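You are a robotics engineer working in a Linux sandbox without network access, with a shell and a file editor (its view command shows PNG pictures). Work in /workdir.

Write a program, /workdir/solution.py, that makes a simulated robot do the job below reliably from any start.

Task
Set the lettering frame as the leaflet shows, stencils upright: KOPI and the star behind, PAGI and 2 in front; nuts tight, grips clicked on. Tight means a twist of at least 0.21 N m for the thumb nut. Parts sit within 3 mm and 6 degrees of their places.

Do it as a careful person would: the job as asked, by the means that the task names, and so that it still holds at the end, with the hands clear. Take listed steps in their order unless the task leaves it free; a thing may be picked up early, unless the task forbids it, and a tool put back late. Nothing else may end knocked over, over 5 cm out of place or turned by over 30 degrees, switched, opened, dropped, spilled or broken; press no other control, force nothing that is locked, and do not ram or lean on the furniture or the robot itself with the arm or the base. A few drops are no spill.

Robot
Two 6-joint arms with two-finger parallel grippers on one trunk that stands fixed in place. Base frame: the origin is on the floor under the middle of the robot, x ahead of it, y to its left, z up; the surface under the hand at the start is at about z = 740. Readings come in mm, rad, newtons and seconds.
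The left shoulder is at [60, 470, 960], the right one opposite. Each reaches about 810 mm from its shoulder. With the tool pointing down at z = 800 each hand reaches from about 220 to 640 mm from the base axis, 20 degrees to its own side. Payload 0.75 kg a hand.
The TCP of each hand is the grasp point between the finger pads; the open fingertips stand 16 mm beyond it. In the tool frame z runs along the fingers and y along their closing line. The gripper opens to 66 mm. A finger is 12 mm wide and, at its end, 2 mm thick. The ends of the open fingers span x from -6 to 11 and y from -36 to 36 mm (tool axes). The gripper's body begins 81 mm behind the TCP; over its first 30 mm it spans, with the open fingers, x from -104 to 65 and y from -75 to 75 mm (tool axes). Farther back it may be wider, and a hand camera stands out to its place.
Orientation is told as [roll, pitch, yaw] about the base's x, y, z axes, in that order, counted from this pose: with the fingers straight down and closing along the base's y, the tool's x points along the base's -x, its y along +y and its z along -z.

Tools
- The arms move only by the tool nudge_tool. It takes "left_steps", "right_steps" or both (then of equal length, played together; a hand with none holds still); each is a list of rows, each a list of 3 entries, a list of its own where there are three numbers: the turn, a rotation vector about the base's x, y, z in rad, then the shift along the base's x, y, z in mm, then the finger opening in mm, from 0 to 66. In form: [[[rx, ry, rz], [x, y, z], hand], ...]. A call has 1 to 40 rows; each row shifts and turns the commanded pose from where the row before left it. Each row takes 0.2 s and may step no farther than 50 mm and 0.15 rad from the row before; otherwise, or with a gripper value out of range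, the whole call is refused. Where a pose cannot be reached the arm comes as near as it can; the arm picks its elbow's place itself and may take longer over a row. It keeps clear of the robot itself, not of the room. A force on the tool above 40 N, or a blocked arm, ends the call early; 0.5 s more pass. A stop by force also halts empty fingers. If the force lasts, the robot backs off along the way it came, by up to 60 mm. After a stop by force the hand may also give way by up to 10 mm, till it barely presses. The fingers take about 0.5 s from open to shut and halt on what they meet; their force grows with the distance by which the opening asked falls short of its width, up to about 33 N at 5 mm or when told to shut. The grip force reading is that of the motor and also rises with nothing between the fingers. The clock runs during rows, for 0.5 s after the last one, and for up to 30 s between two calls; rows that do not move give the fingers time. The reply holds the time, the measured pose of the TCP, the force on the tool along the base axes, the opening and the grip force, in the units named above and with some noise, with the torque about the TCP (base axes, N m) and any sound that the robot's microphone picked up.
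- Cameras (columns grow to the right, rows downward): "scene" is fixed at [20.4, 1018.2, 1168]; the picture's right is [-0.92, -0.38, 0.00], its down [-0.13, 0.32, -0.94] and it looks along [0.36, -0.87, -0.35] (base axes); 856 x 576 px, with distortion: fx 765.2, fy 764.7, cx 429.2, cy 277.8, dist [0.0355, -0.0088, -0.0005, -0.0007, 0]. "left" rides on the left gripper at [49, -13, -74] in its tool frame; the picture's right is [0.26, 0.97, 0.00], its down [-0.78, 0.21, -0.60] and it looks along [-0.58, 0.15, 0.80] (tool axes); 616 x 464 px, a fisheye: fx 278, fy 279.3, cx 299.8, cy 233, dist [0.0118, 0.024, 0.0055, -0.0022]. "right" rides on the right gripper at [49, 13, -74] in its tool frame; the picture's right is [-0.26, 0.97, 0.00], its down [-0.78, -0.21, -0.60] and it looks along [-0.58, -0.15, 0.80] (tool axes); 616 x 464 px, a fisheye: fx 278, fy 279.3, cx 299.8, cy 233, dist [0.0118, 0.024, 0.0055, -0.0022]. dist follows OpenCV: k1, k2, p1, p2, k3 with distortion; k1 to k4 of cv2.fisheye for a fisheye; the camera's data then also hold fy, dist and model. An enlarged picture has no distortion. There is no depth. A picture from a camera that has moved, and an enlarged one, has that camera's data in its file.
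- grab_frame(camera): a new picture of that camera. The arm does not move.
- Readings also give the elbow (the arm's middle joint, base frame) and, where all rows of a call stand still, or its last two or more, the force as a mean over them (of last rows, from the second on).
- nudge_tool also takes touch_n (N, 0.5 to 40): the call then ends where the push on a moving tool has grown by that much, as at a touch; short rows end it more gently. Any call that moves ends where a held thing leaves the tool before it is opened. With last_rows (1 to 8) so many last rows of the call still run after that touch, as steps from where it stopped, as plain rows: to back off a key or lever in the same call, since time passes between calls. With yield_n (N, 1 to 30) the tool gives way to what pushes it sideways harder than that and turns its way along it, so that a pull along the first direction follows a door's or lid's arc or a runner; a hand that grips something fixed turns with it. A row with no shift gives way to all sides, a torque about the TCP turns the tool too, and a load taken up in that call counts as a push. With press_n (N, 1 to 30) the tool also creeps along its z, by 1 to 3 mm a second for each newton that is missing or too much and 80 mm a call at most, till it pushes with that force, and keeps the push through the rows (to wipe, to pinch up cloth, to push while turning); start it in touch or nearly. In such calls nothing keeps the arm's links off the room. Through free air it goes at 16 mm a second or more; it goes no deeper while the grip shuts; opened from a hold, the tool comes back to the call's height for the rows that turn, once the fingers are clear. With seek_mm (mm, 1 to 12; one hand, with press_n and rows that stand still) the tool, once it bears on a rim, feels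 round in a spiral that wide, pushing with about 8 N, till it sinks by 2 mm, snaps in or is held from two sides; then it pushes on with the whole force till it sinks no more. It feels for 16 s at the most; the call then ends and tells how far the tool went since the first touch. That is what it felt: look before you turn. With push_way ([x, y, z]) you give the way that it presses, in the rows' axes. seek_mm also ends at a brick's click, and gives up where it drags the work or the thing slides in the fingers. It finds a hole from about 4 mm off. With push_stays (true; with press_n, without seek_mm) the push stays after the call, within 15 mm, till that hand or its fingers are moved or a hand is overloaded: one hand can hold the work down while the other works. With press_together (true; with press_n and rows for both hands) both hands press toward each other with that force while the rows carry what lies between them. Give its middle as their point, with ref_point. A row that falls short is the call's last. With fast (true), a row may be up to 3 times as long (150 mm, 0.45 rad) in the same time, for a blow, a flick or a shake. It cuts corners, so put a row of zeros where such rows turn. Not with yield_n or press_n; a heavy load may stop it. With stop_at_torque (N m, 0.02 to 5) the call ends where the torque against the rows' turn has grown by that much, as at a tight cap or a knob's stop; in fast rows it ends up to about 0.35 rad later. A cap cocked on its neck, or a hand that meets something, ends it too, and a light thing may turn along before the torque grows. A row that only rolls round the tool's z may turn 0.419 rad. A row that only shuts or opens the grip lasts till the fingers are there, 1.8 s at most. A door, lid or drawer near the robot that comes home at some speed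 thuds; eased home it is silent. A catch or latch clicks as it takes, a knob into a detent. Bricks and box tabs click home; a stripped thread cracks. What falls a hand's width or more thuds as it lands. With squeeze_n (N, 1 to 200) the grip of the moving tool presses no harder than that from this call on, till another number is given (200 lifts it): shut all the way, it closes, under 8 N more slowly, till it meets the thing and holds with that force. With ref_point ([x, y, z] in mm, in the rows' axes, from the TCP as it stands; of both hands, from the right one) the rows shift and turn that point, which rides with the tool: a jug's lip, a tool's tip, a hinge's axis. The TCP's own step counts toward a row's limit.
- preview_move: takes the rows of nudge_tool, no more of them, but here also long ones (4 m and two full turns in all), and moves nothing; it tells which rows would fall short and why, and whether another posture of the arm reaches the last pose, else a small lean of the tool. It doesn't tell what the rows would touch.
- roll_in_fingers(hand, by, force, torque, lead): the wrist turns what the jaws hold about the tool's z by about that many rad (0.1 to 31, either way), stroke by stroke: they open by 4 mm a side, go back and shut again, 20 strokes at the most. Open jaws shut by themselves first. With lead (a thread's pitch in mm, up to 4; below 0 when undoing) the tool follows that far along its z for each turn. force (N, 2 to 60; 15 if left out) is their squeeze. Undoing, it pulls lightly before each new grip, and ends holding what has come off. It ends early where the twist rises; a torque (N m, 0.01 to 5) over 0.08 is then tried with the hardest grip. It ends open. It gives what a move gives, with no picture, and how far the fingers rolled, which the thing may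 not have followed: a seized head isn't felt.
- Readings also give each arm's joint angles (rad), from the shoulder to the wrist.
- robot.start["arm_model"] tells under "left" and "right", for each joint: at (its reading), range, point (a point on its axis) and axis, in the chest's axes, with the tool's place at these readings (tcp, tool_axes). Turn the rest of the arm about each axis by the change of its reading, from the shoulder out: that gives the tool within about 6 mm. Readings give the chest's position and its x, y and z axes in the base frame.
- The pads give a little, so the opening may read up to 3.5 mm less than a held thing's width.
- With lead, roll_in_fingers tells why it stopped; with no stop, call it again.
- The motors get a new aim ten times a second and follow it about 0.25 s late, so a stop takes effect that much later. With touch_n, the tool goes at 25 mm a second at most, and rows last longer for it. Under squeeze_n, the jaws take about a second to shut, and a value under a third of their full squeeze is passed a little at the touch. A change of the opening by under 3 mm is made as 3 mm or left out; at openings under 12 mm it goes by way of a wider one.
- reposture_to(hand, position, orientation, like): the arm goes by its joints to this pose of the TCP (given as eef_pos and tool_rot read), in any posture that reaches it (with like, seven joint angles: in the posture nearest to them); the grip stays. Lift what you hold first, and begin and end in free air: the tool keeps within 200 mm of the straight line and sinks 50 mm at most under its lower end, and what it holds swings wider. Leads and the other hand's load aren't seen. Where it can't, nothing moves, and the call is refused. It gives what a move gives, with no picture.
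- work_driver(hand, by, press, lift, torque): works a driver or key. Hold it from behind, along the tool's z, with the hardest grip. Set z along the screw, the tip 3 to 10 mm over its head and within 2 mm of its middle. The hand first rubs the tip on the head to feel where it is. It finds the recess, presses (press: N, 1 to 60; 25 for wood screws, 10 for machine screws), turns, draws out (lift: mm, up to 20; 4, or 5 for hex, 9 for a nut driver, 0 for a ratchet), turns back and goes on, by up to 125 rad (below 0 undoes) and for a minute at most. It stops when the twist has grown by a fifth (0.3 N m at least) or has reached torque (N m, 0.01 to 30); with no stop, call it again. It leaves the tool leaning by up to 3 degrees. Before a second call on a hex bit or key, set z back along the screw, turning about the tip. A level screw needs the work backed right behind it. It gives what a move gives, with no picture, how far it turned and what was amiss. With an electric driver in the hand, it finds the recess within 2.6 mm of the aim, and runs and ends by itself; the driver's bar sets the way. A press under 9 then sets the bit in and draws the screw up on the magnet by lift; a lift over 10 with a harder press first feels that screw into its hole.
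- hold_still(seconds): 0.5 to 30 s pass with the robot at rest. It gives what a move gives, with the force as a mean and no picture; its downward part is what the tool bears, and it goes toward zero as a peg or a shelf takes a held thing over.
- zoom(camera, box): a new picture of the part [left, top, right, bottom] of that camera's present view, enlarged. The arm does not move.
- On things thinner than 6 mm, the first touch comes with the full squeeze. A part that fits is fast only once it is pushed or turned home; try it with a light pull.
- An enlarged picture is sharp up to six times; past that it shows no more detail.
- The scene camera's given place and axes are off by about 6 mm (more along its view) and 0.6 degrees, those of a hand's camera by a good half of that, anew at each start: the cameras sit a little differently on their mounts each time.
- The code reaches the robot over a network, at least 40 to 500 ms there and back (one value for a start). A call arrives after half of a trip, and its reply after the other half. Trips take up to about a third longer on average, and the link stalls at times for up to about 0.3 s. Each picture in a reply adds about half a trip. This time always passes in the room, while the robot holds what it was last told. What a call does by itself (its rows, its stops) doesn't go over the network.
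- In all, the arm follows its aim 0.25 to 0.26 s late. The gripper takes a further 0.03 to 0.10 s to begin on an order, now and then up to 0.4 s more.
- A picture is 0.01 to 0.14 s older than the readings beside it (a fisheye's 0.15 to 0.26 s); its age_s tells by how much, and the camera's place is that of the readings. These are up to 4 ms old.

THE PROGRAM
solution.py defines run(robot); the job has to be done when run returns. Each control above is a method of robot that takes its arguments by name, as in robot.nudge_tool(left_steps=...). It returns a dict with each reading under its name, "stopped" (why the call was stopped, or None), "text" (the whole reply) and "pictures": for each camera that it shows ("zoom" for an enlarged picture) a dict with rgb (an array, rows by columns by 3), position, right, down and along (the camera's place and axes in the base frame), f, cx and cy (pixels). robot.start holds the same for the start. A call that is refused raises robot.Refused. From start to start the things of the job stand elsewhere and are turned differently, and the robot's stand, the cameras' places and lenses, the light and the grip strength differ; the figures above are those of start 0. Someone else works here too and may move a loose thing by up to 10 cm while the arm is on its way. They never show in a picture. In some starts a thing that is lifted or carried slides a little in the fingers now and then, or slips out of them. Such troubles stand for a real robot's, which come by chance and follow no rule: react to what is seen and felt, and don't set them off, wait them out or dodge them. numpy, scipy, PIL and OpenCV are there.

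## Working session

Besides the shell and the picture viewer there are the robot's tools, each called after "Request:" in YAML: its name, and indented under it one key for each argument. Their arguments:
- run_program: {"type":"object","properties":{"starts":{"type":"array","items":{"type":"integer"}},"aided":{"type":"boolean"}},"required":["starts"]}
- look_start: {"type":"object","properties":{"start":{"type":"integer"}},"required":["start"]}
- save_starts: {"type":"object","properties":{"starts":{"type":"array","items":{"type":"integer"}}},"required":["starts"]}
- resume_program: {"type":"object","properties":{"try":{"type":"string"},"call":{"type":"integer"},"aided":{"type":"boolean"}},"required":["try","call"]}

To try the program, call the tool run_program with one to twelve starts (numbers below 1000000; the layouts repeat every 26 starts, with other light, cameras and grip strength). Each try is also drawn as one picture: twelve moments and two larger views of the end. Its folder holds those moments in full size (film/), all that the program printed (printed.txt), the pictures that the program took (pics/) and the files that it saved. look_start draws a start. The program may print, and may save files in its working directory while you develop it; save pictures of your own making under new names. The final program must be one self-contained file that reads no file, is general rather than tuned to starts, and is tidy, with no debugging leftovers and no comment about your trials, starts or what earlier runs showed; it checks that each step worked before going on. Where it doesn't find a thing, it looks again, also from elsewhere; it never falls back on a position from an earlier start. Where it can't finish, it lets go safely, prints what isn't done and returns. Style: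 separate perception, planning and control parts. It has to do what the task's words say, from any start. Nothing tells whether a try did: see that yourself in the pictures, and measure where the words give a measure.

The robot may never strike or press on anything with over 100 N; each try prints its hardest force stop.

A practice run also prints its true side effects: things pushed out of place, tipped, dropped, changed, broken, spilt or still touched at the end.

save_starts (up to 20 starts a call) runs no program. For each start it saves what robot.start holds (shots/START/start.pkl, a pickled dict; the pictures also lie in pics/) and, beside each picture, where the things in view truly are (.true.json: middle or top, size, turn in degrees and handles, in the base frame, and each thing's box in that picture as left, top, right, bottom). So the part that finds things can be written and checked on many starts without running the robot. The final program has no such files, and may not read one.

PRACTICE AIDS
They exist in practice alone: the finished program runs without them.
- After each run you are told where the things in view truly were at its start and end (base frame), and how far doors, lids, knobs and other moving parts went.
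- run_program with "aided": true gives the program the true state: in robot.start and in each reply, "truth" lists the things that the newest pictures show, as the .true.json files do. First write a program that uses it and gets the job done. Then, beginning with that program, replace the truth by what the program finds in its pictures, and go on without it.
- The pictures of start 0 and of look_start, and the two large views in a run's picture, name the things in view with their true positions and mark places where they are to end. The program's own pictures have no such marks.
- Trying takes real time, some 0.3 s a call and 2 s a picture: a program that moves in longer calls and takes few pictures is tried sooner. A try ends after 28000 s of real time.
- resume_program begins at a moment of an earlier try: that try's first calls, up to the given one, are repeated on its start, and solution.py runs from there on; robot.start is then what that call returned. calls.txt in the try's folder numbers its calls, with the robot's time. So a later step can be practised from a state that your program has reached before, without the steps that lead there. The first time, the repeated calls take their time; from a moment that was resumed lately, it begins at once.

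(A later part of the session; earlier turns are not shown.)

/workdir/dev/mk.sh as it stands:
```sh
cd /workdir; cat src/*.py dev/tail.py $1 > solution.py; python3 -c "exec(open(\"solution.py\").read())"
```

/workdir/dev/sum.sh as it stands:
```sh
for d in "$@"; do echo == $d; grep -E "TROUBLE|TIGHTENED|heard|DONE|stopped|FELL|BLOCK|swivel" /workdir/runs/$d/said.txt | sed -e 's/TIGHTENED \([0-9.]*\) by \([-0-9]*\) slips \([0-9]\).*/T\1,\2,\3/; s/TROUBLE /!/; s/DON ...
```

```bash
cd /workdir && sh dev/mk.sh dev/full.py && wc -l solution.py && cat dev/tail.py src/z_dev.py && grep -n '#DEV' src/*.py | wc -l && cp -r src dev/old/src_050
```

```text
3270 solution.py
import pickle,traceback,sys,io,os,builtins
def print(*a,**k):
    if not str(a[0] if a else '').startswith('Looking again'): builtins.print(*a,**k)
def _named():
    G=globals();D={k:v for k,v in G.items() if isinstance(v,Shape) or isinstance(v,type) and v.__module__==Job.__module__}
    return D
def checkpoint(j,name):
    D={id(v):k for k,v in _named().items()}
    j.calibration.loosen_frame(1e-3,1e-5)
    for b in j.scene.bodies+[a.load for a in j.arms.values() if a.load]: b.__dict__.pop('outlines',None)
    class P(pickle.Pickler):
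        def persistent_id(s,o):
            if o is j.link: return 'link'
            return D.get(id(o))
    P(open(name+'.ckpt','wb')).dump(j);say('CHECKPOINT',name,'t',j.link.readings['time'])
def restore(robot,path):
    D=_named();D['link']=Link(robot)
    class U(pickle.Unpickler):
        def persistent_load(s,k): return D[k]
    j=U(open(path,'rb')).load()
    if not hasattr(j,'pull'):
        j.pull=0;j.origin=j.scene.bench.T
        for s in j.studs: s.unseen=0
    for s in j.studs:
        if 'twist' not in s.__dict__: s.twist=.3*s.__dict__.pop('tight')
    return j
def dump():
    pickle.dump(dict(A=ALOG,V=VLOG),open('log.pkl','wb'));open('said.txt','w').write('\n'.join(SAID)+'\n')
import collections;LOGF=collections.deque(maxlen=0)
RESUME=None;FROM=0;UNTIL=9
def main(j):
    for k,(name,step) in list(enumerate(j.steps()))[FROM:UNTIL]:
        j.work_through(step);say('DONE',name);checkpoint(j,'s%d'%(k+1));dump()
def run(robot):
    j=restore(robot,RESUME) if RESUME else Job(robot)
    try: main(j);print('OK',end=' ')
    except Exception as e:
        say(traceback.format_exc()[-1500:]);print('FAILED',repr(e)[:150],[s[5:] for s in SAID if s.startswith('DONE')][-1:])
    try: j.leave()
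    except Exception as e: say(traceback.format_exc()[-1500:]);print('LEAVE FAILED')
    print('troubles',sum(s.startswith('TROUBLE') for s in SAID),'bugs',sum('BUG' in s for s in SAID),'MB',__import__('resource').getrusage(0).ru_maxrss//1024);dump()
def st(j,arm,tag,ref):
    g=gap(arm.tool@inverse(arm.grip),ref);say(tag,g[:3],(g[3:]/DEG).round(),'lag',gap(arm.aim,arm.reading)[:3],'F',arm.force,'M',arm.moment.round(2)*100,arm.opening)
def zoomat(j,arm,p,r,name):
    v=j.picture(arm);c=v.project(p);b=[int(c[0]-r),int(c[1]-r),int(c[0]+r),int(c[1]+r)]
    z=j.link.robot.zoom(camera=arm.side,box=b)['pictures']['zoom'];pickle.dump((z,v.T,v.told,j.scene.frame.T),open(name+'.pkl','wb'))
def brief(r): return [l for l in r['text'].split('\n') if not l.startswith(('left_','right_','chest'))]
def say(*a): #DEV
    with np.printoptions(precision=1,suppress=True,linewidth=200): SAID.append(' '.join(str(x) for x in a)) #DEV
def angs(T): return (tool_angles(T)/DEG).round().astype(int) #DEV
SAID=[];VLOG=[] #DEV
def logview(j,v): #DEV
    d={k:getattr(v,k,None) for k in ('T','told','side','opening','grip','placed','share','count','step','reading','chi')};d.update(load=v.load and v.load.name,frame=j.scene.frame.T.copy(),bench=j.scene.bench.T.copy(),carried=[b.T for b in v.carried],t=j.link.readings['time'],parts=[(b.name,b.T.copy()) for b in j.scene.parts],clamped=j.scene.frame.shape is not FRAME);VLOG.append(d) #DEV
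    if not v.placed and v.count>25 or v.chi>25: say('  [%d]'%(len(VLOG)-1),v.side,'ok' if v.placed else 'NOT PLACED',round(v.share,2),v.count,round(v.chi),v.step[:3],v.step[3:6]/DEG) #DEV
65
```

Request:
run_program:
  starts: [84,89,91,92,93,94,98,101,128,129,108,95]

```text
start 84: the program ran to its end; ended at 2329 s after 1470 calls; force stops 0; side effects: none; picture: runs/050_start84/film.png
truly, at the start (base frame, mm): letter k stencil middle [513.0, -162.0, 760.0], turned -90.0 degrees; letter o stencil middle [347.0, -234.0, 760.0], turned -90.0 degrees; letter p stencil middle [596.0, -90.0, 760.0], turned -90.0 degrees; letter i stencil middle [430.0, -162.0, 760.0], turned -90.0 degrees; star stencil middle [596.0, -253.0, 760.0], turned -89.0 degrees; letter p stencil middle [347.0, -90.0, 760.0], turned -90.0 degrees; letter a stencil middle [430.0, -234.0, 760.0], turned -90.0 degrees; letter g stencil middle [596.0, -162.0, 760.0], turned -90.0 degrees; letter i stencil middle [513.0, -90.0, 760.0], turned -90.0 degrees; number two stencil middle [347.0, -162.0, 760.0], turned -90.0 degrees; clamp plate middle [471.0, 485.0, 765.0], turned 0.0 degrees; thumb nut middle [353.0, 260.0, 760.0], turned -90.0 degrees; thumb nut middle [288.0, 236.0, 754.0], turned 76.0 degrees; thumb nut middle [308.0, 110.0, 760.0], turned 93.0 degrees; thumb nut middle [351.0, 165.0, 760.0], turned -159.0 degrees; lifting grip middle [280.0, 296.0, 753.0], turned -173.0 degrees
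truly, at the end (base frame, mm): letter k stencil middle [536.0, 239.0, 766.0], turned -89.0 degrees; letter o stencil middle [536.0, 196.0, 766.0], turned -90.0 degrees; letter p stencil middle [458.0, 239.0, 766.0], turned -90.0 degrees; letter i stencil middle [537.0, 107.0, 766.0], turned -90.0 degrees; star stencil middle [536.0, 62.0, 766.0], turned -90.0 degrees; letter p stencil middle [536.0, 151.0, 766.0], turned -90.0 degrees; letter a stencil middle [458.0, 195.0, 766.0], turned -90.0 degrees; letter g stencil middle [458.0, 151.0, 766.0], turned -90.0 degrees; letter i stencil middle [459.0, 106.0, 766.0], turned -90.0 degrees; number two stencil middle [458.0, 62.0, 766.0], turned -90.0 degrees; clamp plate middle [498.0, 150.0, 779.0], turned 90.0 degrees; thumb nut middle [431.0, 283.0, 792.0], turned 17.0 degrees; thumb nut middle [431.0, 19.0, 792.0], turned -175.0 degrees; thumb nut middle [563.0, 19.0, 792.0], turned -17.0 degrees; lifting grip middle [497.0, 323.0, 782.0], turned 114.0 degrees; lifting grip middle [497.0, -21.0, 782.0], turned -53.0 degrees
OK troubles 1 bugs 0 MB 275

start 89: the program ran to its end; ended at 2150 s after 1154 calls; force stops 0; side effects: none; picture: runs/050_start89/film.png
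truly, at the start (base frame, mm): letter k stencil middle [513.0, -262.0, 760.0], turned -90.0 degrees; letter o stencil middle [347.0, -334.0, 760.0], turned -90.0 degrees; letter p stencil middle [596.0, -190.0, 760.0], turned -90.0 degrees; letter i stencil middle [430.0, -262.0, 760.0], turned -90.0 degrees; star stencil middle [590.0, -326.0, 760.0], turned 60.0 degrees; letter p stencil middle [347.0, -190.0, 760.0], turned -90.0 degrees; letter a stencil middle [430.0, -334.0, 760.0], turned -90.0 degrees; letter g stencil middle [596.0, -262.0, 760.0], turned -90.0 degrees; letter i stencil middle [513.0, -190.0, 760.0], turned -90.0 degrees; number two stencil middle [347.0, -262.0, 760.0], turned -90.0 degrees; clamp plate middle [471.0, 385.0, 765.0], turned 0.0 degrees; thumb nut middle [318.0, 188.0, 760.0], turned 167.0 degrees; thumb nut middle [323.0, -106.0, 760.0], turned -166.0 degrees; thumb nut middle [311.0, 30.0, 760.0], turned -60.0 degrees; thumb nut middle [286.0, 96.0, 754.0], turned -135.0 degrees; lifting grip middle [274.0, 252.0, 753.0], turned -164.0 degrees
truly, at the end (base frame, mm): letter k stencil middle [538.0, 145.0, 766.0], turned -92.0 degrees; letter o stencil middle [536.0, 101.0, 766.0], turned -92.0 degrees; letter p stencil middle [461.0, 148.0, 766.0], turned -92.0 degrees; letter i stencil middle [533.0, 12.0, 766.0], turned -92.0 degrees; star stencil middle [530.0, -33.0, 766.0], turned -92.0 degrees; letter p stencil middle [535.0, 57.0, 766.0], turned -92.0 degrees; letter a stencil middle [459.0, 104.0, 766.0], turned -92.0 degrees; letter g stencil middle [457.0, 60.0, 766.0], turned -92.0 degrees; letter i stencil middle [454.0, 15.0, 766.0], turned -92.0 degrees; number two stencil middle [452.0, -29.0,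 766.0], turned -92.0 degrees; clamp plate middle [496.0, 58.0, 779.0], turned 87.0 degrees; thumb nut middle [567.0, 187.0, 792.0], turned 113.0 degrees; thumb nut middle [556.0, -77.0, 792.0], turned -96.0 degrees; thumb nut middle [435.0, 193.0, 792.0], turned -39.0 degrees; thumb nut middle [424.0, -71.0, 792.0], turned 152.0 degrees; lifting grip middle [489.0, -114.0, 782.0], turned -162.0 degrees
OK troubles 1 bugs 0 MB 258

start 91: the program ran to its end; ended at 2608 s after 1510 calls; force stops 0; side effects: none; picture: runs/050_start91/film.png
truly, at the start (base frame, mm): letter k stencil middle [563.0, -112.0, 760.0], turned -90.0 degrees; letter o stencil middle [397.0, -184.0, 760.0], turned -90.0 degrees; letter p stencil middle [630.0, -28.0, 760.0], turned -23.0 degrees; letter i stencil middle [480.0, -112.0, 760.0], turned -90.0 degrees; star stencil middle [646.0, -184.0, 760.0], turned -90.0 degrees; letter p stencil middle [397.0, -40.0, 760.0], turned -90.0 degrees; letter a stencil middle [480.0, -184.0, 760.0], turned -90.0 degrees; letter g stencil middle [646.0, -112.0, 760.0], turned -90.0 degrees; letter i stencil middle [563.0, -40.0, 760.0], turned -90.0 degrees; number two stencil middle [397.0, -112.0, 760.0], turned -90.0 degrees; clamp plate middle [521.0, 535.0, 765.0], turned 0.0 degrees; thumb nut middle [421.0, 271.0, 760.0], turned -118.0 degrees; thumb nut middle [343.0, 233.0, 750.0], turned -103.0 degrees; thumb nut middle [339.0, 189.0, 754.0], turned 83.0 degrees; thumb nut middle [358.0, 71.0, 760.0], turned -64.0 degrees; lifting grip middle [378.0, 415.0, 765.0], turned 88.0 degrees
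truly, at the end (base frame, mm): letter k stencil middle [583.0, 294.0, 766.0], turned -89.0 degrees; letter o stencil middle [584.0, 250.0, 766.0], turned -89.0 degrees; letter p stencil middle [505.0, 294.0, 766.0], turned -89.0 degrees; letter i stencil middle [584.0, 162.0, 766.0], turned -90.0 degrees; star stencil middle [584.0, 117.0, 766.0], turned -89.0 degrees; letter p stencil middle [584.0, 206.0, 766.0], turned -90.0 degrees; letter a stencil middle [505.0, 249.0, 766.0], turned -89.0 degrees; letter g stencil middle [506.0, 204.0, 766.0], turned -89.0 degrees; letter i stencil middle [506.0, 160.0, 766.0], turned -90.0 degrees; number two stencil middle [507.0, 116.0, 766.0], turned -89.0 degrees; clamp plate middle [546.0, 206.0, 779.0], turned 90.0 degrees; thumb nut middle [612.0, 74.0, 792.0], turned 166.0 degrees; thumb nut middle [478.0, 336.0, 792.0], turned -126.0 degrees; thumb nut middle [480.0, 72.0, 792.0], turned -83.0 degrees; thumb nut middle [610.0, 338.0, 792.0], turned -104.0 degrees; lifting grip middle [547.0, 33.0, 782.0], turned 143.0 degrees
OK troubles 2 bugs 0 MB 274

start 92: the program ran to its end; ended at 2398 s after 1473 calls; force stops 0; side effects: none; picture: runs/050_start92/film.png
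truly, at the start (base frame, mm): letter k stencil middle [543.0, -202.0, 760.0], turned 9.0 degrees; letter o stencil middle [397.0, -284.0, 760.0], turned -90.0 degrees; letter p stencil middle [646.0, -140.0, 760.0], turned -90.0 degrees; letter i stencil middle [480.0, -212.0, 760.0], turned -90.0 degrees; star stencil middle [646.0, -284.0, 760.0], turned -90.0 degrees; letter p stencil middle [397.0, -140.0, 760.0], turned -90.0 degrees; letter a stencil middle [480.0, -284.0, 760.0], turned -90.0 degrees; letter g stencil middle [646.0, -212.0, 760.0], turned -90.0 degrees; letter i stencil middle [563.0, -140.0, 760.0], turned -90.0 degrees; number two stencil middle [397.0, -212.0, 760.0], turned -90.0 degrees; clamp plate middle [521.0, 435.0, 765.0], turned 0.0 degrees; thumb nut middle [368.0, 198.0, 760.0], turned -98.0 degrees; thumb nut middle [393.0, 137.0, 760.0], turned -30.0 degrees; thumb nut middle [403.0, 78.0, 760.0], turned -90.0 degrees; thumb nut middle [403.0, 12.0, 760.0], turned -90.0 degrees; lifting grip middle [430.0, 275.0, 765.0], turned 71.0 degrees
truly, at the end (base frame, mm): letter k stencil middle [579.0, 192.0, 766.0], turned -93.0 degrees; letter o stencil middle [576.0, 147.0, 766.0], turned -92.0 degrees; letter p stencil middle [501.0, 196.0, 766.0], turned -93.0 degrees; letter i stencil middle [572.0, 59.0, 766.0], turned -93.0 degrees; star stencil middle [569.0, 14.0, 766.0], turned -93.0 degrees; letter p stencil middle [575.0, 103.0, 766.0], turned -93.0 degrees; letter a stencil middle [499.0, 151.0, 766.0], turned -93.0 degrees; letter g stencil middle [496.0, 108.0, 766.0], turned -93.0 degrees; letter i stencil middle [493.0, 63.0, 766.0], turned -93.0 degrees; number two stencil middle [491.0, 18.0, 766.0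], turned -93.0 degrees; clamp plate middle [535.0, 106.0, 779.0], turned 87.0 degrees; thumb nut middle [608.0, 233.0, 792.0], turned -56.0 degrees; thumb nut middle [462.0, -23.0, 792.0], turned -172.0 degrees; thumb nut middle [594.0, -31.0, 792.0], turned -102.0 degrees; thumb nut middle [476.0, 240.0, 792.0], turned -75.0 degrees; lifting grip middle [544.0, 277.0, 782.0], turned 102.0 degrees
OK troubles 1 bugs 0 MB 260

start 93: the program ran to its end; ended at 2141 s after 1333 calls; force stops 0; side effects: none; picture: runs/050_start93/film.png
truly, at the start (base frame, mm): letter k stencil middle [513.0, -162.0, 760.0], turned -90.0 degrees; letter o stencil middle [347.0, -234.0, 760.0], turned -90.0 degrees; letter p stencil middle [610.0, -87.0, 760.0], turned 88.0 degrees; letter i stencil middle [430.0, -162.0, 760.0], turned -90.0 degrees; star stencil middle [596.0, -234.0, 760.0], turned -90.0 degrees; letter p stencil middle [347.0, -90.0, 760.0], turned -90.0 degrees; letter a stencil middle [430.0, -234.0, 760.0], turned -90.0 degrees; letter g stencil middle [596.0, -162.0, 760.0], turned -90.0 degrees; letter i stencil middle [513.0, -90.0, 760.0], turned -90.0 degrees; number two stencil middle [347.0, -162.0, 760.0], turned -90.0 degrees; clamp plate middle [471.0, 485.0, 765.0], turned 0.0 degrees; thumb nut middle [371.0, 241.0, 760.0], turned 70.0 degrees; thumb nut middle [370.0, 32.0, 760.0], turned 14.0 degrees; thumb nut middle [363.0, -21.0, 760.0], turned -86.0 degrees; thumb nut middle [362.0, 306.0, 760.0], turned 164.0 degrees; lifting grip middle [318.0, 261.0, 765.0], turned 94.0 degrees
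truly, at the end (base frame, mm): letter k stencil middle [537.0, 242.0, 766.0], turned -91.0 degrees; letter o stencil middle [536.0, 197.0, 766.0], turned -91.0 degrees; letter p stencil middle [460.0, 243.0, 766.0], turned -91.0 degrees; letter i stencil middle [456.0, 110.0, 766.0], turned -91.0 degrees; star stencil middle [533.0, 64.0, 766.0], turned -91.0 degrees; letter p stencil middle [535.0, 153.0, 766.0], turned -91.0 degrees; letter a stencil middle [458.0, 199.0, 766.0], turned -91.0 degrees; letter g stencil middle [458.0, 154.0, 766.0], turned -91.0 degrees; letter i stencil middle [534.0, 108.0, 766.0], turned -91.0 degrees; number two stencil middle [455.0, 66.0, 766.0], turned -91.0 degrees; clamp plate middle [496.0, 154.0, 779.0], turned 89.0 degrees; thumb nut middle [565.0, 284.0, 792.0], turned -129.0 degrees; thumb nut middle [427.0, 23.0, 792.0], turned -20.0 degrees; thumb nut middle [559.0, 20.0, 792.0], turned -115.0 degrees; thumb nut middle [433.0, 287.0, 792.0], turned -100.0 degrees; lifting grip middle [500.0, 325.0, 782.0], turned 6.0 degrees
OK troubles 7 bugs 0 MB 260

start 94: the program ran to its end; ended at 1789 s after 1019 calls; force stops 0; side effects: none; picture: runs/050_start94/film.png
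truly, at the start (base frame, mm): letter k stencil middle [513.0, -112.0, 760.0], turned -90.0 degrees; letter o stencil middle [347.0, -184.0, 760.0], turned -90.0 degrees; letter p stencil middle [613.0, -47.0, 760.0], turned -158.0 degrees; letter i stencil middle [430.0, -112.0, 760.0], turned -90.0 degrees; star stencil middle [596.0, -184.0, 760.0], turned -90.0 degrees; letter p stencil middle [347.0, -40.0, 760.0], turned -90.0 degrees; letter a stencil middle [430.0, -184.0, 760.0], turned -90.0 degrees; letter g stencil middle [596.0, -112.0, 760.0], turned -90.0 degrees; letter i stencil middle [520.0, -37.0, 760.0], turned 152.0 degrees; number two stencil middle [347.0, -112.0, 760.0], turned -90.0 degrees; clamp plate middle [471.0, 535.0, 765.0], turned 0.0 degrees; thumb nut middle [344.0, 351.0, 760.0], turned -174.0 degrees; thumb nut middle [323.0, 260.0, 760.0], turned 160.0 degrees; thumb nut middle [353.0, 178.0, 760.0], turned -90.0 degrees; thumb nut middle [288.0, 161.0, 754.0], turned -90.0 degrees; lifting grip middle [370.0, 404.0, 765.0], turned 67.0 degrees
truly, at the end (base frame, mm): letter k stencil middle [531.0, 295.0, 766.0], turned -90.0 degrees; letter o stencil middle [532.0, 252.0, 766.0], turned -89.0 degrees; letter p stencil middle [453.0, 296.0, 766.0], turned -89.0 degrees; letter i stencil middle [455.0, 162.0, 766.0], turned -90.0 degrees; star stencil middle [533.0, 118.0, 766.0], turned -90.0 degrees; letter p stencil middle [532.0, 207.0, 766.0], turned -89.0 degrees; letter a stencil middle [454.0, 251.0, 766.0], turned -90.0 degrees; letter g stencil middle [454.0, 207.0, 766.0], turned -89.0 degrees; letter i stencil middle [532.0, 162.0, 766.0], turned 90.0 degrees; number two stencil middle [455.0, 118.0,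 766.0], turned -89.0 degrees; clamp plate middle [494.0, 207.0, 779.0], turned 91.0 degrees; thumb nut middle [426.0, 338.0, 792.0], turned -145.0 degrees; thumb nut middle [558.0, 339.0, 792.0], turned -125.0 degrees; thumb nut middle [560.0, 75.0, 792.0], turned -158.0 degrees; thumb nut middle [428.0, 74.0, 792.0], turned 74.0 degrees; lifting grip middle [492.0, 379.0, 782.0], turned 172.0 degrees
OK troubles 6 bugs 0 MB 262

start 98: the program ran to its end; ended at 2290 s after 1240 calls; force stops 0; side effects: none; picture: runs/050_start98/film.png
truly, at the start (base frame, mm): letter k stencil middle [513.0, -112.0, 760.0], turned -90.0 degrees; letter o stencil middle [347.0, -184.0, 760.0], turned -90.0 degrees; letter p stencil middle [614.0, -36.0, 760.0], turned -109.0 degrees; letter i stencil middle [430.0, -112.0, 760.0], turned -90.0 degrees; star stencil middle [608.0, -178.0, 760.0], turned 173.0 degrees; letter p stencil middle [347.0, -40.0, 760.0], turned -90.0 degrees; letter a stencil middle [415.0, -193.0, 760.0], turned 82.0 degrees; letter g stencil middle [596.0, -112.0, 760.0], turned -90.0 degrees; letter i stencil middle [509.0, -23.0, 760.0], turned -105.0 degrees; number two stencil middle [347.0, -112.0, 760.0], turned -90.0 degrees; clamp plate middle [471.0, 535.0, 765.0], turned 0.0 degrees; thumb nut middle [345.0, 149.0, 760.0], turned 107.0 degrees; thumb nut middle [291.0, 320.0, 754.0], turned -63.0 degrees; thumb nut middle [297.0, 266.0, 753.0], turned -175.0 degrees; thumb nut middle [339.0, 31.0, 760.0], turned 170.0 degrees; lifting grip middle [294.0, 401.0, 758.0], turned 140.0 degrees
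truly, at the end (base frame, mm): letter k stencil middle [535.0, 296.0, 766.0], turned -92.0 degrees; letter o stencil middle [534.0, 251.0, 766.0], turned -92.0 degrees; letter p stencil middle [457.0, 298.0, 766.0], turned -91.0 degrees; letter i stencil middle [531.0, 163.0, 766.0], turned -92.0 degrees; star stencil middle [530.0, 118.0, 766.0], turned -92.0 degrees; letter p stencil middle [533.0, 206.0, 766.0], turned -91.0 degrees; letter a stencil middle [455.0, 253.0, 766.0], turned -92.0 degrees; letter g stencil middle [455.0, 209.0, 766.0], turned -92.0 degrees; letter i stencil middle [453.0, 165.0, 766.0], turned -91.0 degrees; number two stencil middle [453.0, 120.0, 766.0], turned -92.0 degrees; clamp plate middle [493.0, 208.0, 779.0], turned 88.0 degrees; thumb nut middle [556.0, 74.0, 792.0], turned 29.0 degrees; thumb nut middle [424.0, 78.0, 792.0], turned 10.0 degrees; thumb nut middle [431.0, 342.0, 792.0], turned -154.0 degrees; thumb nut middle [563.0, 338.0, 792.0], turned -2.0 degrees; lifting grip middle [498.0, 380.0, 782.0], turned 21.0 degrees
OK troubles 0 bugs 0 MB 266

start 101: the program ran to its end; ended at 2117 s after 1340 calls; force stops 0; side effects: none; picture: runs/050_start101/film.png
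truly, at the start (base frame, mm): letter k stencil middle [513.0, -162.0, 760.0], turned -90.0 degrees; letter o stencil middle [347.0, -234.0, 760.0], turned -90.0 degrees; letter p stencil middle [596.0, -90.0, 760.0], turned -90.0 degrees; letter i stencil middle [430.0, -162.0, 760.0], turned -90.0 degrees; star stencil middle [611.0, -241.0, 760.0], turned -106.0 degrees; letter p stencil middle [329.0, -97.0, 760.0], turned -136.0 degrees; letter a stencil middle [430.0, -234.0, 760.0], turned -90.0 degrees; letter g stencil middle [596.0, -162.0, 760.0], turned -90.0 degrees; letter i stencil middle [513.0, -90.0, 760.0], turned -90.0 degrees; number two stencil middle [347.0, -162.0, 760.0], turned -90.0 degrees; clamp plate middle [471.0, 485.0, 765.0], turned 0.0 degrees; thumb nut middle [294.0, 210.0, 752.0], turned -103.0 degrees; thumb nut middle [316.0, 137.0, 760.0], turned 57.0 degrees; thumb nut middle [338.0, 77.0, 760.0], turned -115.0 degrees; thumb nut middle [295.0, 4.0, 751.0], turned -179.0 degrees; lifting grip middle [321.0, 307.0, 765.0], turned -21.0 degrees
truly, at the end (base frame, mm): letter k stencil middle [530.0, 248.0, 766.0], turned -90.0 degrees; letter o stencil middle [531.0, 203.0, 766.0], turned -90.0 degrees; letter p stencil middle [453.0, 248.0, 766.0], turned -90.0 degrees; letter i stencil middle [532.0, 115.0, 766.0], turned -90.0 degrees; star stencil middle [531.0, 71.0, 766.0], turned -90.0 degrees; letter p stencil middle [531.0, 159.0, 766.0], turned -90.0 degrees; letter a stencil middle [453.0, 203.0, 766.0], turned -89.0 degrees; letter g stencil middle [453.0, 159.0, 766.0], turned -90.0 degrees; letter i stencil middle [453.0, 114.0, 766.0], turned -90.0 degrees; number two stencil middle [454.0, 70.0, 766.0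], turned -90.0 degrees; clamp plate middle [493.0, 159.0, 779.0], turned 90.0 degrees; thumb nut middle [559.0, 27.0, 792.0], turned 36.0 degrees; thumb nut middle [426.0, 291.0, 792.0], turned 20.0 degrees; thumb nut middle [558.0, 291.0, 792.0], turned 87.0 degrees; thumb nut middle [427.0, 27.0, 792.0], turned -133.0 degrees; lifting grip middle [491.0, 331.0, 782.0], turned 7.0 degrees
OK troubles 0 bugs 0 MB 267

start 128: the program ran to its end; ended at 2594 s after 1524 calls; force stops 0; side effects: none; picture: runs/050_start128/film.png
truly, at the start (base frame, mm): letter k stencil middle [563.0, -212.0, 760.0], turned -90.0 degrees; letter o stencil middle [385.0, -280.0, 760.0], turned -144.0 degrees; letter p stencil middle [646.0, -140.0, 760.0], turned -90.0 degrees; letter i stencil middle [480.0, -212.0, 760.0], turned -90.0 degrees; star stencil middle [646.0, -284.0, 760.0], turned -90.0 degrees; letter p stencil middle [397.0, -140.0, 760.0], turned -90.0 degrees; letter a stencil middle [480.0, -284.0, 760.0], turned -90.0 degrees; letter g stencil middle [646.0, -212.0, 760.0], turned -90.0 degrees; letter i stencil middle [563.0, -140.0, 760.0], turned -90.0 degrees; number two stencil middle [397.0, -212.0, 760.0], turned -90.0 degrees; clamp plate middle [521.0, 435.0, 765.0], turned 0.0 degrees; thumb nut middle [344.0, 279.0, 753.0], turned 39.0 degrees; thumb nut middle [342.0, 83.0, 750.0], turned 146.0 degrees; thumb nut middle [344.0, -37.0, 751.0], turned 27.0 degrees; thumb nut middle [416.0, -6.0, 760.0], turned 17.0 degrees; lifting grip middle [420.0, 58.0, 765.0], turned -34.0 degrees
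truly, at the end (base frame, mm): letter k stencil middle [573.0, 183.0, 766.0], turned -92.0 degrees; letter o stencil middle [572.0, 139.0, 766.0], turned -92.0 degrees; letter p stencil middle [495.0, 187.0, 766.0], turned -92.0 degrees; letter i stencil middle [568.0, 50.0, 766.0], turned -92.0 degrees; star stencil middle [567.0, 5.0, 766.0], turned -92.0 degrees; letter p stencil middle [569.0, 94.0, 766.0], turned -92.0 degrees; letter a stencil middle [494.0, 142.0, 766.0], turned -92.0 degrees; letter g stencil middle [492.0, 97.0, 766.0], turned -92.0 degrees; letter i stencil middle [491.0, 54.0, 766.0], turned -92.0 degrees; number two stencil middle [488.0, 9.0, 766.0], turned -92.0 degrees; clamp plate middle [532.0, 96.0, 779.0], turned 88.0 degrees; thumb nut middle [460.0, -33.0, 792.0], turned 175.0 degrees; thumb nut middle [591.0, -39.0, 792.0], turned -62.0 degrees; thumb nut middle [470.0, 230.0, 792.0], turned 11.0 degrees; thumb nut middle [602.0, 225.0, 792.0], turned 117.0 degrees; lifting grip middle [524.0, -76.0, 782.0], turned -160.0 degrees
OK troubles 1 bugs 0 MB 245

start 129: the program ran to its end; ended at 2278 s after 1405 calls; force stops 0; side effects: none; picture: runs/050_start129/film.png
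truly, at the start (base frame, mm): letter k stencil middle [563.0, -112.0, 760.0], turned -90.0 degrees; letter o stencil middle [385.0, -196.0, 760.0], turned 122.0 degrees; letter p stencil middle [646.0, -40.0, 760.0], turned -90.0 degrees; letter i stencil middle [480.0, -112.0, 760.0], turned -90.0 degrees; star stencil middle [650.0, -175.0, 760.0], turned -80.0 degrees; letter p stencil middle [397.0, -40.0, 760.0], turned -90.0 degrees; letter a stencil middle [480.0, -184.0, 760.0], turned -90.0 degrees; letter g stencil middle [646.0, -112.0, 760.0], turned -90.0 degrees; letter i stencil middle [547.0, -38.0, 760.0], turned -167.0 degrees; number two stencil middle [383.0, -114.0, 760.0], turned 33.0 degrees; clamp plate middle [521.0, 535.0, 765.0], turned 0.0 degrees; thumb nut middle [383.0, 154.0, 760.0], turned -13.0 degrees; thumb nut middle [401.0, 202.0, 760.0], turned -80.0 degrees; thumb nut middle [345.0, 297.0, 752.0], turned 106.0 degrees; thumb nut middle [345.0, 89.0, 751.0], turned 27.0 degrees; lifting grip middle [434.0, 354.0, 765.0], turned 23.0 degrees
truly, at the end (base frame, mm): letter k stencil middle [583.0, 294.0, 766.0], turned -89.0 degrees; letter o stencil middle [583.0, 250.0, 766.0], turned 91.0 degrees; letter p stencil middle [506.0, 293.0, 766.0], turned -90.0 degrees; letter i stencil middle [584.0, 161.0, 766.0], turned -89.0 degrees; star stencil middle [584.0, 117.0, 766.0], turned -90.0 degrees; letter p stencil middle [583.0, 206.0, 766.0], turned -90.0 degrees; letter a stencil middle [506.0, 249.0, 766.0], turned -89.0 degrees; letter g stencil middle [506.0, 205.0, 766.0], turned -89.0 degrees; letter i stencil middle [506.0, 160.0, 766.0], turned -89.0 degrees; number two stencil middle [506.0, 116.0, 766.0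], turned -90.0 degrees; clamp plate middle [545.0, 205.0, 779.0], turned 90.0 degrees; thumb nut middle [480.0, 72.0, 792.0], turned 58.0 degrees; thumb nut middle [610.0, 337.0, 792.0], turned -153.0 degrees; thumb nut middle [478.0, 336.0, 792.0], turned -174.0 degrees; thumb nut middle [612.0, 73.0, 792.0], turned 168.0 degrees; lifting grip middle [544.0, 377.0, 782.0], turned 38.0 degrees
OK troubles 0 bugs 0 MB 249

start 108: the program ran to its end; ended at 1083 s after 639 calls; force stops 0; side effects: none; picture: runs/050_start108/film.png
truly, at the start (base frame, mm): letter k stencil middle [613.0, -262.0, 760.0], turned -90.0 degrees; letter o stencil middle [447.0, -334.0, 760.0], turned -90.0 degrees; letter p stencil middle [696.0, -190.0, 760.0], turned -90.0 degrees; letter i stencil middle [530.0, -262.0, 760.0], turned -90.0 degrees; star stencil middle [701.0, -324.0, 760.0], turned -173.0 degrees; letter p stencil middle [447.0, -190.0, 760.0], turned -90.0 degrees; letter a stencil middle [530.0, -334.0, 760.0], turned -90.0 degrees; letter g stencil middle [696.0, -262.0, 760.0], turned -90.0 degrees; letter i stencil middle [613.0, -190.0, 760.0], turned -90.0 degrees; number two stencil middle [447.0, -262.0, 760.0], turned -90.0 degrees; clamp plate middle [571.0, 385.0, 765.0], turned 0.0 degrees; thumb nut middle [395.0, 159.0, 751.0], turned 111.0 degrees; thumb nut middle [458.0, 252.0, 760.0], turned -100.0 degrees; thumb nut middle [439.0, 100.0, 760.0], turned -29.0 degrees; thumb nut middle [436.0, -53.0, 760.0], turned 84.0 degrees; lifting grip middle [477.0, 151.0, 765.0], turned -2.0 degrees
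truly, at the end (base frame, mm): letter k stencil middle [547.0, 160.0, 766.0], turned -87.0 degrees; letter o stencil middle [550.0, 116.0, 766.0], turned -87.0 degrees; letter p stencil middle [470.0, 155.0, 766.0], turned -87.0 degrees; letter i stencil middle [477.0, 22.0, 766.0], turned -87.0 degrees; star stencil middle [557.0, -18.0, 766.0], turned -86.0 degrees; letter p stencil middle [552.0, 71.0, 766.0], turned -87.0 degrees; letter a stencil middle [472.0, 112.0, 766.0], turned -88.0 degrees; letter g stencil middle [474.0, 67.0, 766.0], turned -87.0 degrees; letter i stencil middle [554.0, 27.0, 766.0], turned -87.0 degrees; number two stencil middle [479.0, -22.0, 766.0], turned -87.0 degrees; clamp plate middle [514.0, 68.0, 779.0], turned -87.0 degrees; thumb nut middle [391.0, 160.0, 751.0], turned 111.0 degrees; thumb nut middle [454.0, 253.0, 760.0], turned -100.0 degrees; thumb nut middle [388.0, 241.0, 748.0], turned 22.0 degrees; thumb nut middle [385.0, -59.0, 748.0], turned -113.0 degrees; lifting grip middle [666.0, 258.0, 772.0], turned 135.0 degrees
FAILED Trouble('the frame is not where it was') ['the front row']
troubles 17 bugs 0 MB 440

start 95: the program ran to its end; ended at 1904 s after 1118 calls; force stops 0; side effects: none; picture: runs/050_start95/film.png
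truly, at the start (base frame, mm): letter k stencil middle [513.0, -262.0, 760.0], turned -90.0 degrees; letter o stencil middle [347.0, -334.0, 760.0], turned -90.0 degrees; letter p stencil middle [596.0, -190.0, 760.0], turned -90.0 degrees; letter i stencil middle [430.0, -262.0, 760.0], turned -90.0 degrees; star stencil middle [596.0, -334.0, 760.0], turned -90.0 degrees; letter p stencil middle [347.0, -190.0, 760.0], turned -90.0 degrees; letter a stencil middle [430.0, -334.0, 760.0], turned -90.0 degrees; letter g stencil middle [596.0, -262.0, 760.0], turned -90.0 degrees; letter i stencil middle [525.0, -178.0, 760.0], turned -166.0 degrees; number two stencil middle [347.0, -262.0, 760.0], turned -90.0 degrees; clamp plate middle [471.0, 385.0, 765.0], turned 0.0 degrees; thumb nut middle [308.0, -57.0, 760.0], turned -2.0 degrees; thumb nut middle [296.0, 143.0, 753.0], turned 101.0 degrees; thumb nut middle [314.0, 4.0, 760.0], turned -143.0 degrees; thumb nut middle [357.0, 78.0, 760.0], turned 176.0 degrees; lifting grip middle [353.0, 228.0, 772.0], turned -90.0 degrees
truly, at the end (base frame, mm): letter k stencil middle [512.0, 152.0, 766.0], turned -91.0 degrees; letter o stencil middle [512.0, 108.0, 766.0], turned -91.0 degrees; letter p stencil middle [435.0, 152.0, 766.0], turned -91.0 degrees; letter i stencil middle [510.0, 18.0, 766.0], turned -91.0 degrees; star stencil middle [509.0, -27.0, 766.0], turned -91.0 degrees; letter p stencil middle [511.0, 63.0, 766.0], turned -91.0 degrees; letter a stencil middle [434.0, 108.0, 766.0], turned -91.0 degrees; letter g stencil middle [433.0, 64.0, 766.0], turned -91.0 degrees; letter i stencil middle [433.0, 19.0, 766.0], turned -91.0 degrees; number two stencil middle [432.0, -24.0, 766.0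], turned -91.0 degrees; clamp plate middle [473.0, 64.0, 779.0], turned 89.0 degrees; thumb nut middle [404.0, -68.0, 792.0], turned -78.0 degrees; thumb nut middle [408.0, 196.0, 792.0], turned -120.0 degrees; lifting grip middle [475.0, 235.0, 782.0], turned 38.0 degrees; lifting grip middle [469.0, -109.0, 782.0], turned 38.0 degrees; number seven stencil middle [513.0, -334.0, 760.0], turned -90.0 degrees
OK troubles 0 bugs 0 MB 255
```

```bash
cd /workdir && grep -n 'TROUBLE\|DONE' runs/050_start108/said.txt | cut -c1-200; sh dev/sum.sh $(cd runs; ls -d 050_*) | cut -c1-220 | head -80
```

```text
5:DONE finding the frame and the parts
58:DONE bringing the frame within reach
121:TROUBLE set_stencil the stencil has not sunk into its pocket t 426.6
151:DONE the back row
210:TROUBLE set_stencil the stencil has not sunk into its pocket t 687.3
238:TROUBLE set_stencil the stencil has not sunk into its pocket t 793.7
241:DONE the front row
278:TROUBLE set_plate the frame is not where it was t 862.2
285:TROUBLE set_plate the frame is not where it was t 879.9
292:TROUBLE set_plate the frame is not where it was t 897.8
299:TROUBLE set_plate the frame is not where it was t 915.8
306:TROUBLE set_plate the frame is not where it was t 933.8
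313:TROUBLE set_plate the frame is not where it was t 951.9
320:TROUBLE set_plate the frame is not where it was t 970.0
326:    j.work_through(step);say('DONE',name);checkpoint(j,'s%d'%(k+1));dump()
340:TROUBLE slide_frame no hand reaches there t 970.0
347:TROUBLE slide_frame the frame is not where it was t 988.0
354:TROUBLE slide_frame the frame is not where it was t 1006.0
361:TROUBLE slide_frame the frame is not where it was t 1023.7
368:TROUBLE slide_frame the frame is not where it was t 1041.9
375:TROUBLE slide_frame the frame is not where it was t 1060.0
382:TROUBLE slide_frame the frame is not where it was t 1078.1
== 050_start101
#|#|#|#|#|#| T0.38,156,2| T0.35,66,1| T0.32,86,1| T0.38,134,1| T0.36,6,1| T0.35,50,1| T0.38,10,1| T0.35,2,1| T0.32,2,1| T0.37,9,1| T0.37,6,1| T0.43,5,1|#| ['heard: snap'] t 2060.7| ['heard: snap'] t 2110.3|#|#
== 050_start108
#|#|!set_stencil stencil has not sunk into its pocket t 426.6|#|!set_stencil stencil has not sunk into its pocket t 687.3|!set_stencil stencil has not sunk into its pocket t 793.7|#|!set_plate frame is not where it was t
== 050_start128
#|#|#|#|#|!set_nut part does not come up t 1663.4| swivels [31.6 22.5 22.2 22.4 15.7 33.2 11.8]|#| T0.30,146,4| T0.32,84,1| T0.34,101,1| T0.33,193,1| T0.36,6,2| T0.34,43,1| T0.37,9,1| T0.33,1,1| T0.38,6,3| T0.35,1,1| T0.
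== 050_start129
#|#|#|#|#|#| T0.22,166,4| T0.33,94,1| T0.38,113,2| T0.34,112,1| T0.29,9,4| T0.32,38,1| T0.34,2,1| T0.36,14,1| T0.34,2,1| T0.38,9,1| T0.32,2,1| T0.33,2,1|#| ['heard: snap'] t 2216.3| ['heard: snap'] t 2267.6|#|#
== 050_start84
#|#|!set_stencil part is not where it was t 272.7|#|#|#|#| T0.31,161,4| T0.32,94,1| T0.38,95,1| T0.42,123,1| T0.33,5,1| T0.32,39,1| T0.37,6,1| T0.35,9,1| T0.35,2,1| T0.37,1,1| T0.42,1,1| T0.34,2,1|#| swivels [46.5 15.4 9
== 050_start89
#|!clear_away part is not where it was t 124.0|#|#|#|#|#| T0.35,143,1| T0.34,76,1| T0.34,104,1| T0.32,112,1| T0.32,2,1| T0.35,46,1| T0.33,6,1| T0.35,6,1| T0.33,2,1| T0.36,6,1| T0.35,2,1| T0.38,2,1|#| ['heard: snap'] t 20
== 050_start91
#|#|!set_stencil part is not where it was t 213.8|#|#|#| BLOCKED? 1 [ 1.5 2.3 10.4] [ 8.2 -7.1 -4.9]| BLOCKED? 2 [ 3.9 0.4 12. ] [-0.3 0.5 2.6]|!set_nut nut does not go over its stud t 716.5| BLOCKED? 1 [ 0.7 -1.6 12.7] 
== 050_start92
#|#|#|!set_stencil fingers did not close on part t 645.1|#|#|#| T0.34,155,1| T0.33,62,1| T0.32,88,1| T0.33,120,1| T0.43,5,1| T0.37,63,1| T0.32,6,1| T0.32,2,1| T0.35,2,1| T0.41,9,1| T0.34,6,1| T0.37,6,1|#| ['heard: snap']
== 050_start93
#|#|#| swivels [36.2 12.4 64.7 14.7 66. 13.3 63.2]| BLOCKED? 1 [-1.7 -8.8 7.5] [-0.7 -3.6 15.4]|!set_stencil hand was stopped t 466.9| BLOCKED? 1 [-2.3 -8.6 3.9] [ 1.7 -8. 9.1]|!set_stencil hand was stopped t 540.5|#|!se
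== 050_start94
#|#|!set_stencil stencil has not sunk into its pocket t 152.3|!set_stencil stencil has not sunk into its pocket t 183.2|!set_stencil stencil has not sunk into its pocket t 242.8|#|!set_stencil stencil has not sunk into i
== 050_start95
#|#|#|#|#|#| T0.32,150,1| T0.37,80,1| T0.34,92,1| T0.36,123,1| T0.34,2,1| T0.32,36,1| T0.36,10,1| T0.35,1,1| T0.34,2,1| T0.34,10,1| T0.35,6,1| T0.41,1,1|#| ['heard: snap'] t 1862.1| ['heard: snap'] t 1897.5|#|#
== 050_start98
#|#|#|#|#|#| T0.33,155,2| T0.35,68,1| T0.34,86,1| T0.33,120,1| T0.32,2,1| T0.36,45,1| T0.33,6,1| T0.40,6,1| T0.38,2,1| T0.33,6,1| T0.34,2,1| T0.40,1,1|#| ['heard: snap'] t 2215.3| ['heard: snap'] t 2282.8|#|#
```

View /workdir/runs/050_start108/film.png

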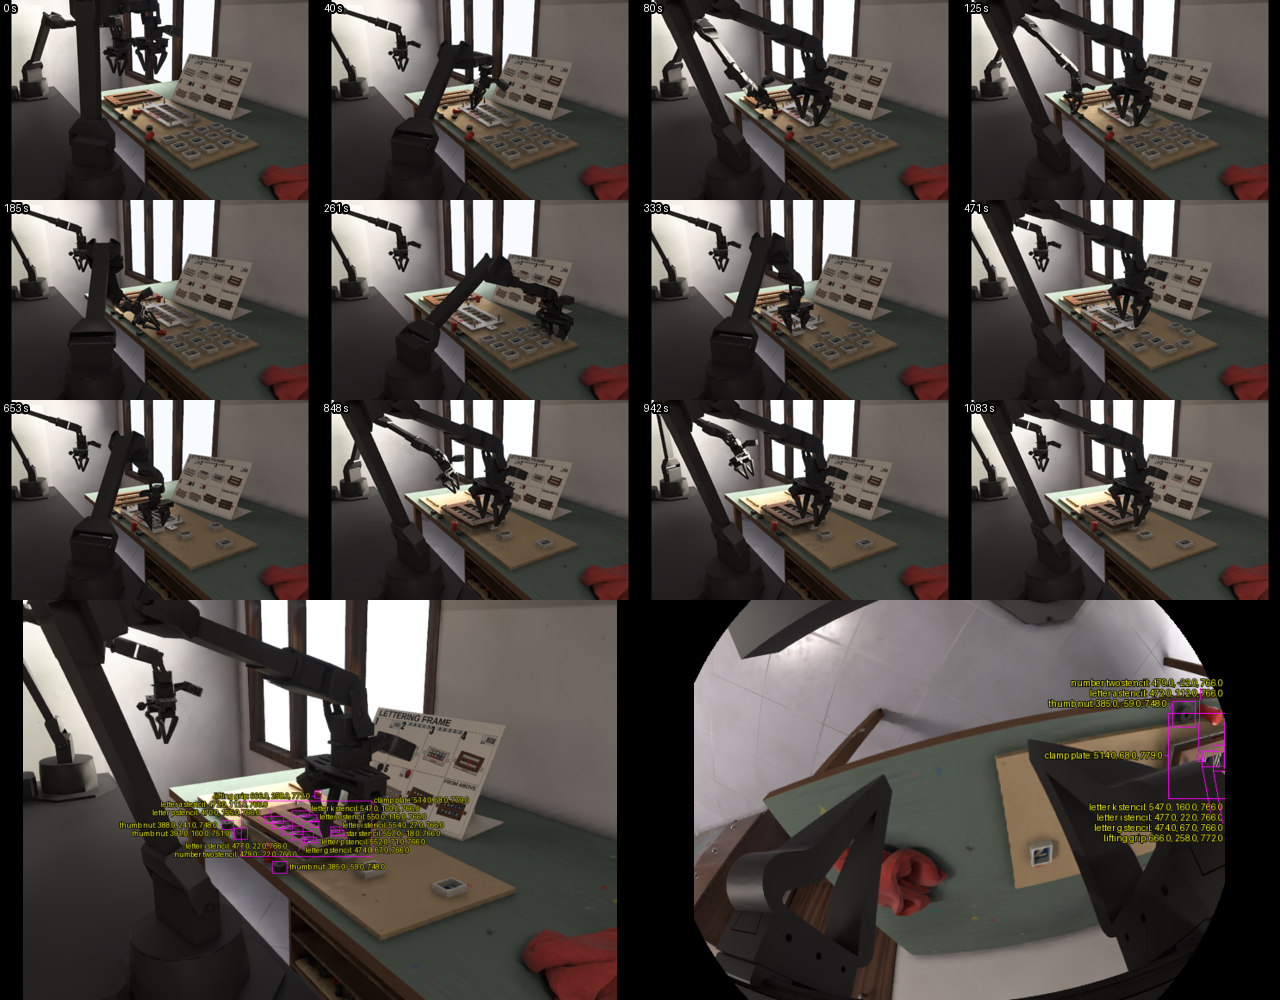

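```bash
cd /workdir && sed -n 240,345p runs/050_start108/said.txt | cut -c1-220
```

```text
  seated P 0.74 [ 1.  -0.1  0.1] [-0.   0.7 -0.2] slide [-84.    7.6   2.9] view 96
DONE the front row
CHECKPOINT s4 t 803.7
  review * [71, 74]
      0.82 [0.  0.5 0.1 0.  0.6 0.8] True
  review I [90, 84]
      0.88 [ 0.4  1.1  0.1  0.1  0.6 -0.3] True
  review P [78, 59]
      0.74 [ 0.9  0.2 -0.1  0.4  0.6 -0.4] True
  review O [78, 91]
      0.71 [ 1.   1.1 -0.1 -0.   0.4  0. ] True
  review K [50, 77]
      0.62 [0.1 1.  0.5 0.2 0.3 0.2] True
  review 2 [69, 61]
      0.79 [ 1.2  0.5  0.2 -0.   0.6 -0.6] True
  review I [91, 75]
      0.84 [ 0.1 -0.3 -0.1 -0.3  0.8 -0.6] True
  review G [79, 78]
      0.79 [ 0.4  0.2 -0.8 -0.5  1.1 -0.2] True
  review A [82, 91]
      0.76 [ 0.5  0.5  0.2  0.2  0.5 -0.8] True
  review P [64, 43]
      0.6 [ 2.  -0.2 -0.3 -0.1 -0.6  0.5] True
pick plate [573.5 402.9 765.3] left 33 [ 0 15  0] skew 0 cost 3.8 last True t 814.9
  seen 0.66 [-0.9 -1.1  0.2] view 101
  miss [-0.6  0.8 -1.8] opening 32.5 grip force 32.7
  lifted [-1.8 -0.9 22.2]
  grip 0.84 [-0.2  0.1  0.3] [ 0.2 -0.4  0.2] view 102 True 0.98 63 [-0.1 -0.1  0.1]
  grip 0.82 [-0.3 -0.  -0. ] [-0.   0.1 -0.1] view 103 True 0.97 38 [ 0. -0. -0.]
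  hover -0.3 [-0.8  0.1 -1.1  0.1  0.3  0.1]
  down1 [-0.9  2.1 11.1  0.4  0.  -0.1] [-3.3  4.  -0.4]
  down2 [ 1.4  0.4  2.4 -0.1 -0.4 -0.1] [-3.3  4.5  9.1]
  [105] left NOT PLACED 0.79 33 0 [-0.   0.  -0.1] [ 0.  0. -0.]
  [106] left NOT PLACED 0.78 46 0 [-0.  0. -0.] [-0.  0. -0.]
  [107] left NOT PLACED 0.82 75 0 [-0.   0.  -0.1] [ 0.  0. -0.]
  [108] left NOT PLACED 0.9 66 0 [-0. -0. -0.] [ 0.  0. -0.]
  [109] left NOT PLACED 0.7 58 0 [-0.6  0.1  0. ] [-0.  0. -0.]
  [110] left NOT PLACED 0.93 71 0 [ 0.1 -0.   0. ] [-0. -0.  0.]
TROUBLE set_plate the frame is not where it was t 862.2
  [111] left NOT PLACED 0.77 30 0 [-0.7 -0.3  0. ] [-0.  -0.   0.1]
  [112] left NOT PLACED 0.85 63 0 [-0.   0.1 -0.1] [ 0.  0. -0.]
  [113] left NOT PLACED 0.76 70 0 [-0.5  1.  -0.1] [ 0.   0.  -0.2]
  [114] left NOT PLACED 0.9 65 0 [-0.3  0.2 -0. ] [ 0.  0. -0.]
  [115] left NOT PLACED 0.7 58 0 [-0.1  0.2 -0. ] [ 0.  0. -0.]
  [116] left NOT PLACED 0.92 70 0 [0. 0. 0.] [-0. -0. -0.]
TROUBLE set_plate the frame is not where it was t 879.9
  [117] left NOT PLACED 0.73 27 0 [-0.3 -0.1 -0. ] [-0.  0.  0.]
  [118] left NOT PLACED 0.82 61 0 [-0.2 -0.1 -0.1] [0. 0. 0.]
  [119] left NOT PLACED 0.79 72 0 [-0.5  1.1 -0.1] [ 0.   0.  -0.2]
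  [120] left NOT PLACED 0.9 66 0 [-0.3  0.2 -0. ] [-0.   0.  -0.1]
  [121] left NOT PLACED 0.69 57 0 [-0.7  0.2 -0. ] [ 0.  0. -0.]
  [122] left NOT PLACED 0.92 69 0 [-0.1 -0.1 -0. ] [0. 0. 0.]
TROUBLE set_plate the frame is not where it was t 897.8
  [123] left NOT PLACED 0.72 28 0 [-0.6 -0.5 -0. ] [0.  0.  0.1]
  [124] left NOT PLACED 0.83 62 0 [-0.2 -0.1 -0. ] [-0.  0.  0.]
  [125] left NOT PLACED 0.74 68 0 [-0.6  1.3 -0.1] [ 0.   0.  -0.2]
  [126] left NOT PLACED 0.91 67 0 [-0.7  0.3  0. ] [ 0.   0.  -0.1]
  [127] left NOT PLACED 0.69 58 0 [-0.6  0.1  0. ] [-0. -0. -0.]
  [128] left NOT PLACED 0.93 71 0 [ 0.1 -0.  -0. ] [0. 0. 0.]
TROUBLE set_plate the frame is not where it was t 915.8
  [129] left NOT PLACED 0.74 29 0 [-1.1 -0.1 -0. ] [0. 0. 0.]
  [130] left NOT PLACED 0.83 54 0 [-0.3 -0.3 -0.1] [0.  0.  0.1]
  [131] left NOT PLACED 0.76 68 0 [-0.6  0.4 -0.1] [ 0.   0.  -0.1]
  [132] left NOT PLACED 0.92 65 0 [-0.3  0.2 -0. ] [ 0.   0.  -0.1]
  [133] left NOT PLACED 0.71 60 0 [-0.5  0.2  0. ] [-0.  -0.  -0.1]
  [134] left NOT PLACED 0.92 71 0 [-0.1 -0.2 -0. ] [0. 0. 0.]
TROUBLE set_plate the frame is not where it was t 933.8
  [135] left NOT PLACED 0.74 29 0 [-0.6 -0.3 -0. ] [0.  0.  0.1]
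  [136] left NOT PLACED 0.81 55 0 [ 0.1  0.2 -0. ] [ 0.  0. -0.]
  [137] left NOT PLACED 0.76 69 0 [-0.4  0.8 -0.1] [ 0.   0.  -0.1]
  [138] left NOT PLACED 0.79 58 0 [-0.7 -0.2 -0. ] [-0.  0.  0.]
  [139] left NOT PLACED 0.68 58 0 [-0.4  0.2 -0. ] [ 0.  0. -0.]
  [140] left NOT PLACED 0.92 71 0 [-0.2 -0.1  0. ] [-0. -0.  0.]
TROUBLE set_plate the frame is not where it was t 951.9
  [141] left NOT PLACED 0.74 29 0 [-0.7 -0.6 -0. ] [0.  0.  0.1]
  [142] left NOT PLACED 0.85 62 0 [-0.5 -0.4 -0.1] [0.  0.  0.1]
  [143] left NOT PLACED 0.76 69 0 [-0.3  1.4 -0.1] [ 0.   0.  -0.3]
  [144] left NOT PLACED 0.9 66 0 [-0.3  0.2 -0. ] [-0.   0.  -0.1]
  [145] left NOT PLACED 0.68 57 0 [-0.8  0.1 -0. ] [ 0.  0. -0.]
  [146] left NOT PLACED 0.92 71 0 [ 0.1  0.1 -0. ] [ 0.  0. -0.]
TROUBLE set_plate the frame is not where it was t 970.0
Traceback (most recent call last):
  File "solution.py", line 3258, in run
    try: main(j);print('OK',end=' ')
         ~~~~^^^
  File "solution.py", line 3255, in main
    j.work_through(step);say('DONE',name);checkpoint(j,'s%d'%(k+1));dump()
    ~~~~~~~~~~~~~~^^^^^^
  File "solution.py", line 2937, in work_through
    return step()
  File "solution.py", line 3143, in clamp_stencils
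    self.attempt(self.set_plate)
    ~~~~~~~~~~~~^^^^^^^^^^^^^^^^
  File "solution.py", line 2923, in attempt
    self.inspect(pose((-40, 0, FRAME_TOP)), 210)
    ~~~~~~~~~~~~^^^^^^^^^^^^^^^^^^^^^^^^^^^^^^^^
  File "solution.py", line 2284, in inspect
    raise Trouble("the frame is not where it was")
<run_path>.Trouble: the frame is not where it was

TROUBLE slide_frame no hand reaches there t 970.0
  [147] left NOT PLACED 0.73 27 0 [-0.1  0.  -0. ] [ 0.  0. -0.]
  [148] left NOT PLACED 0.83 62 0 [-0.1 -0.3 -0.1] [0.  0.  0.1]
  [149] left NOT PLACED 0.75 69 0 [-0.6  0.6 -0.1] [ 0.   0.  -0.1]
  [150] left NOT PLACED 0.9 65 0 [-0.   0.1 -0. ] [ 0.  0. -0.]
  [151] left NOT PLACED 0.7 59 0 [-0.8  0.1 -0. ] [ 0.  0. -0.]
```

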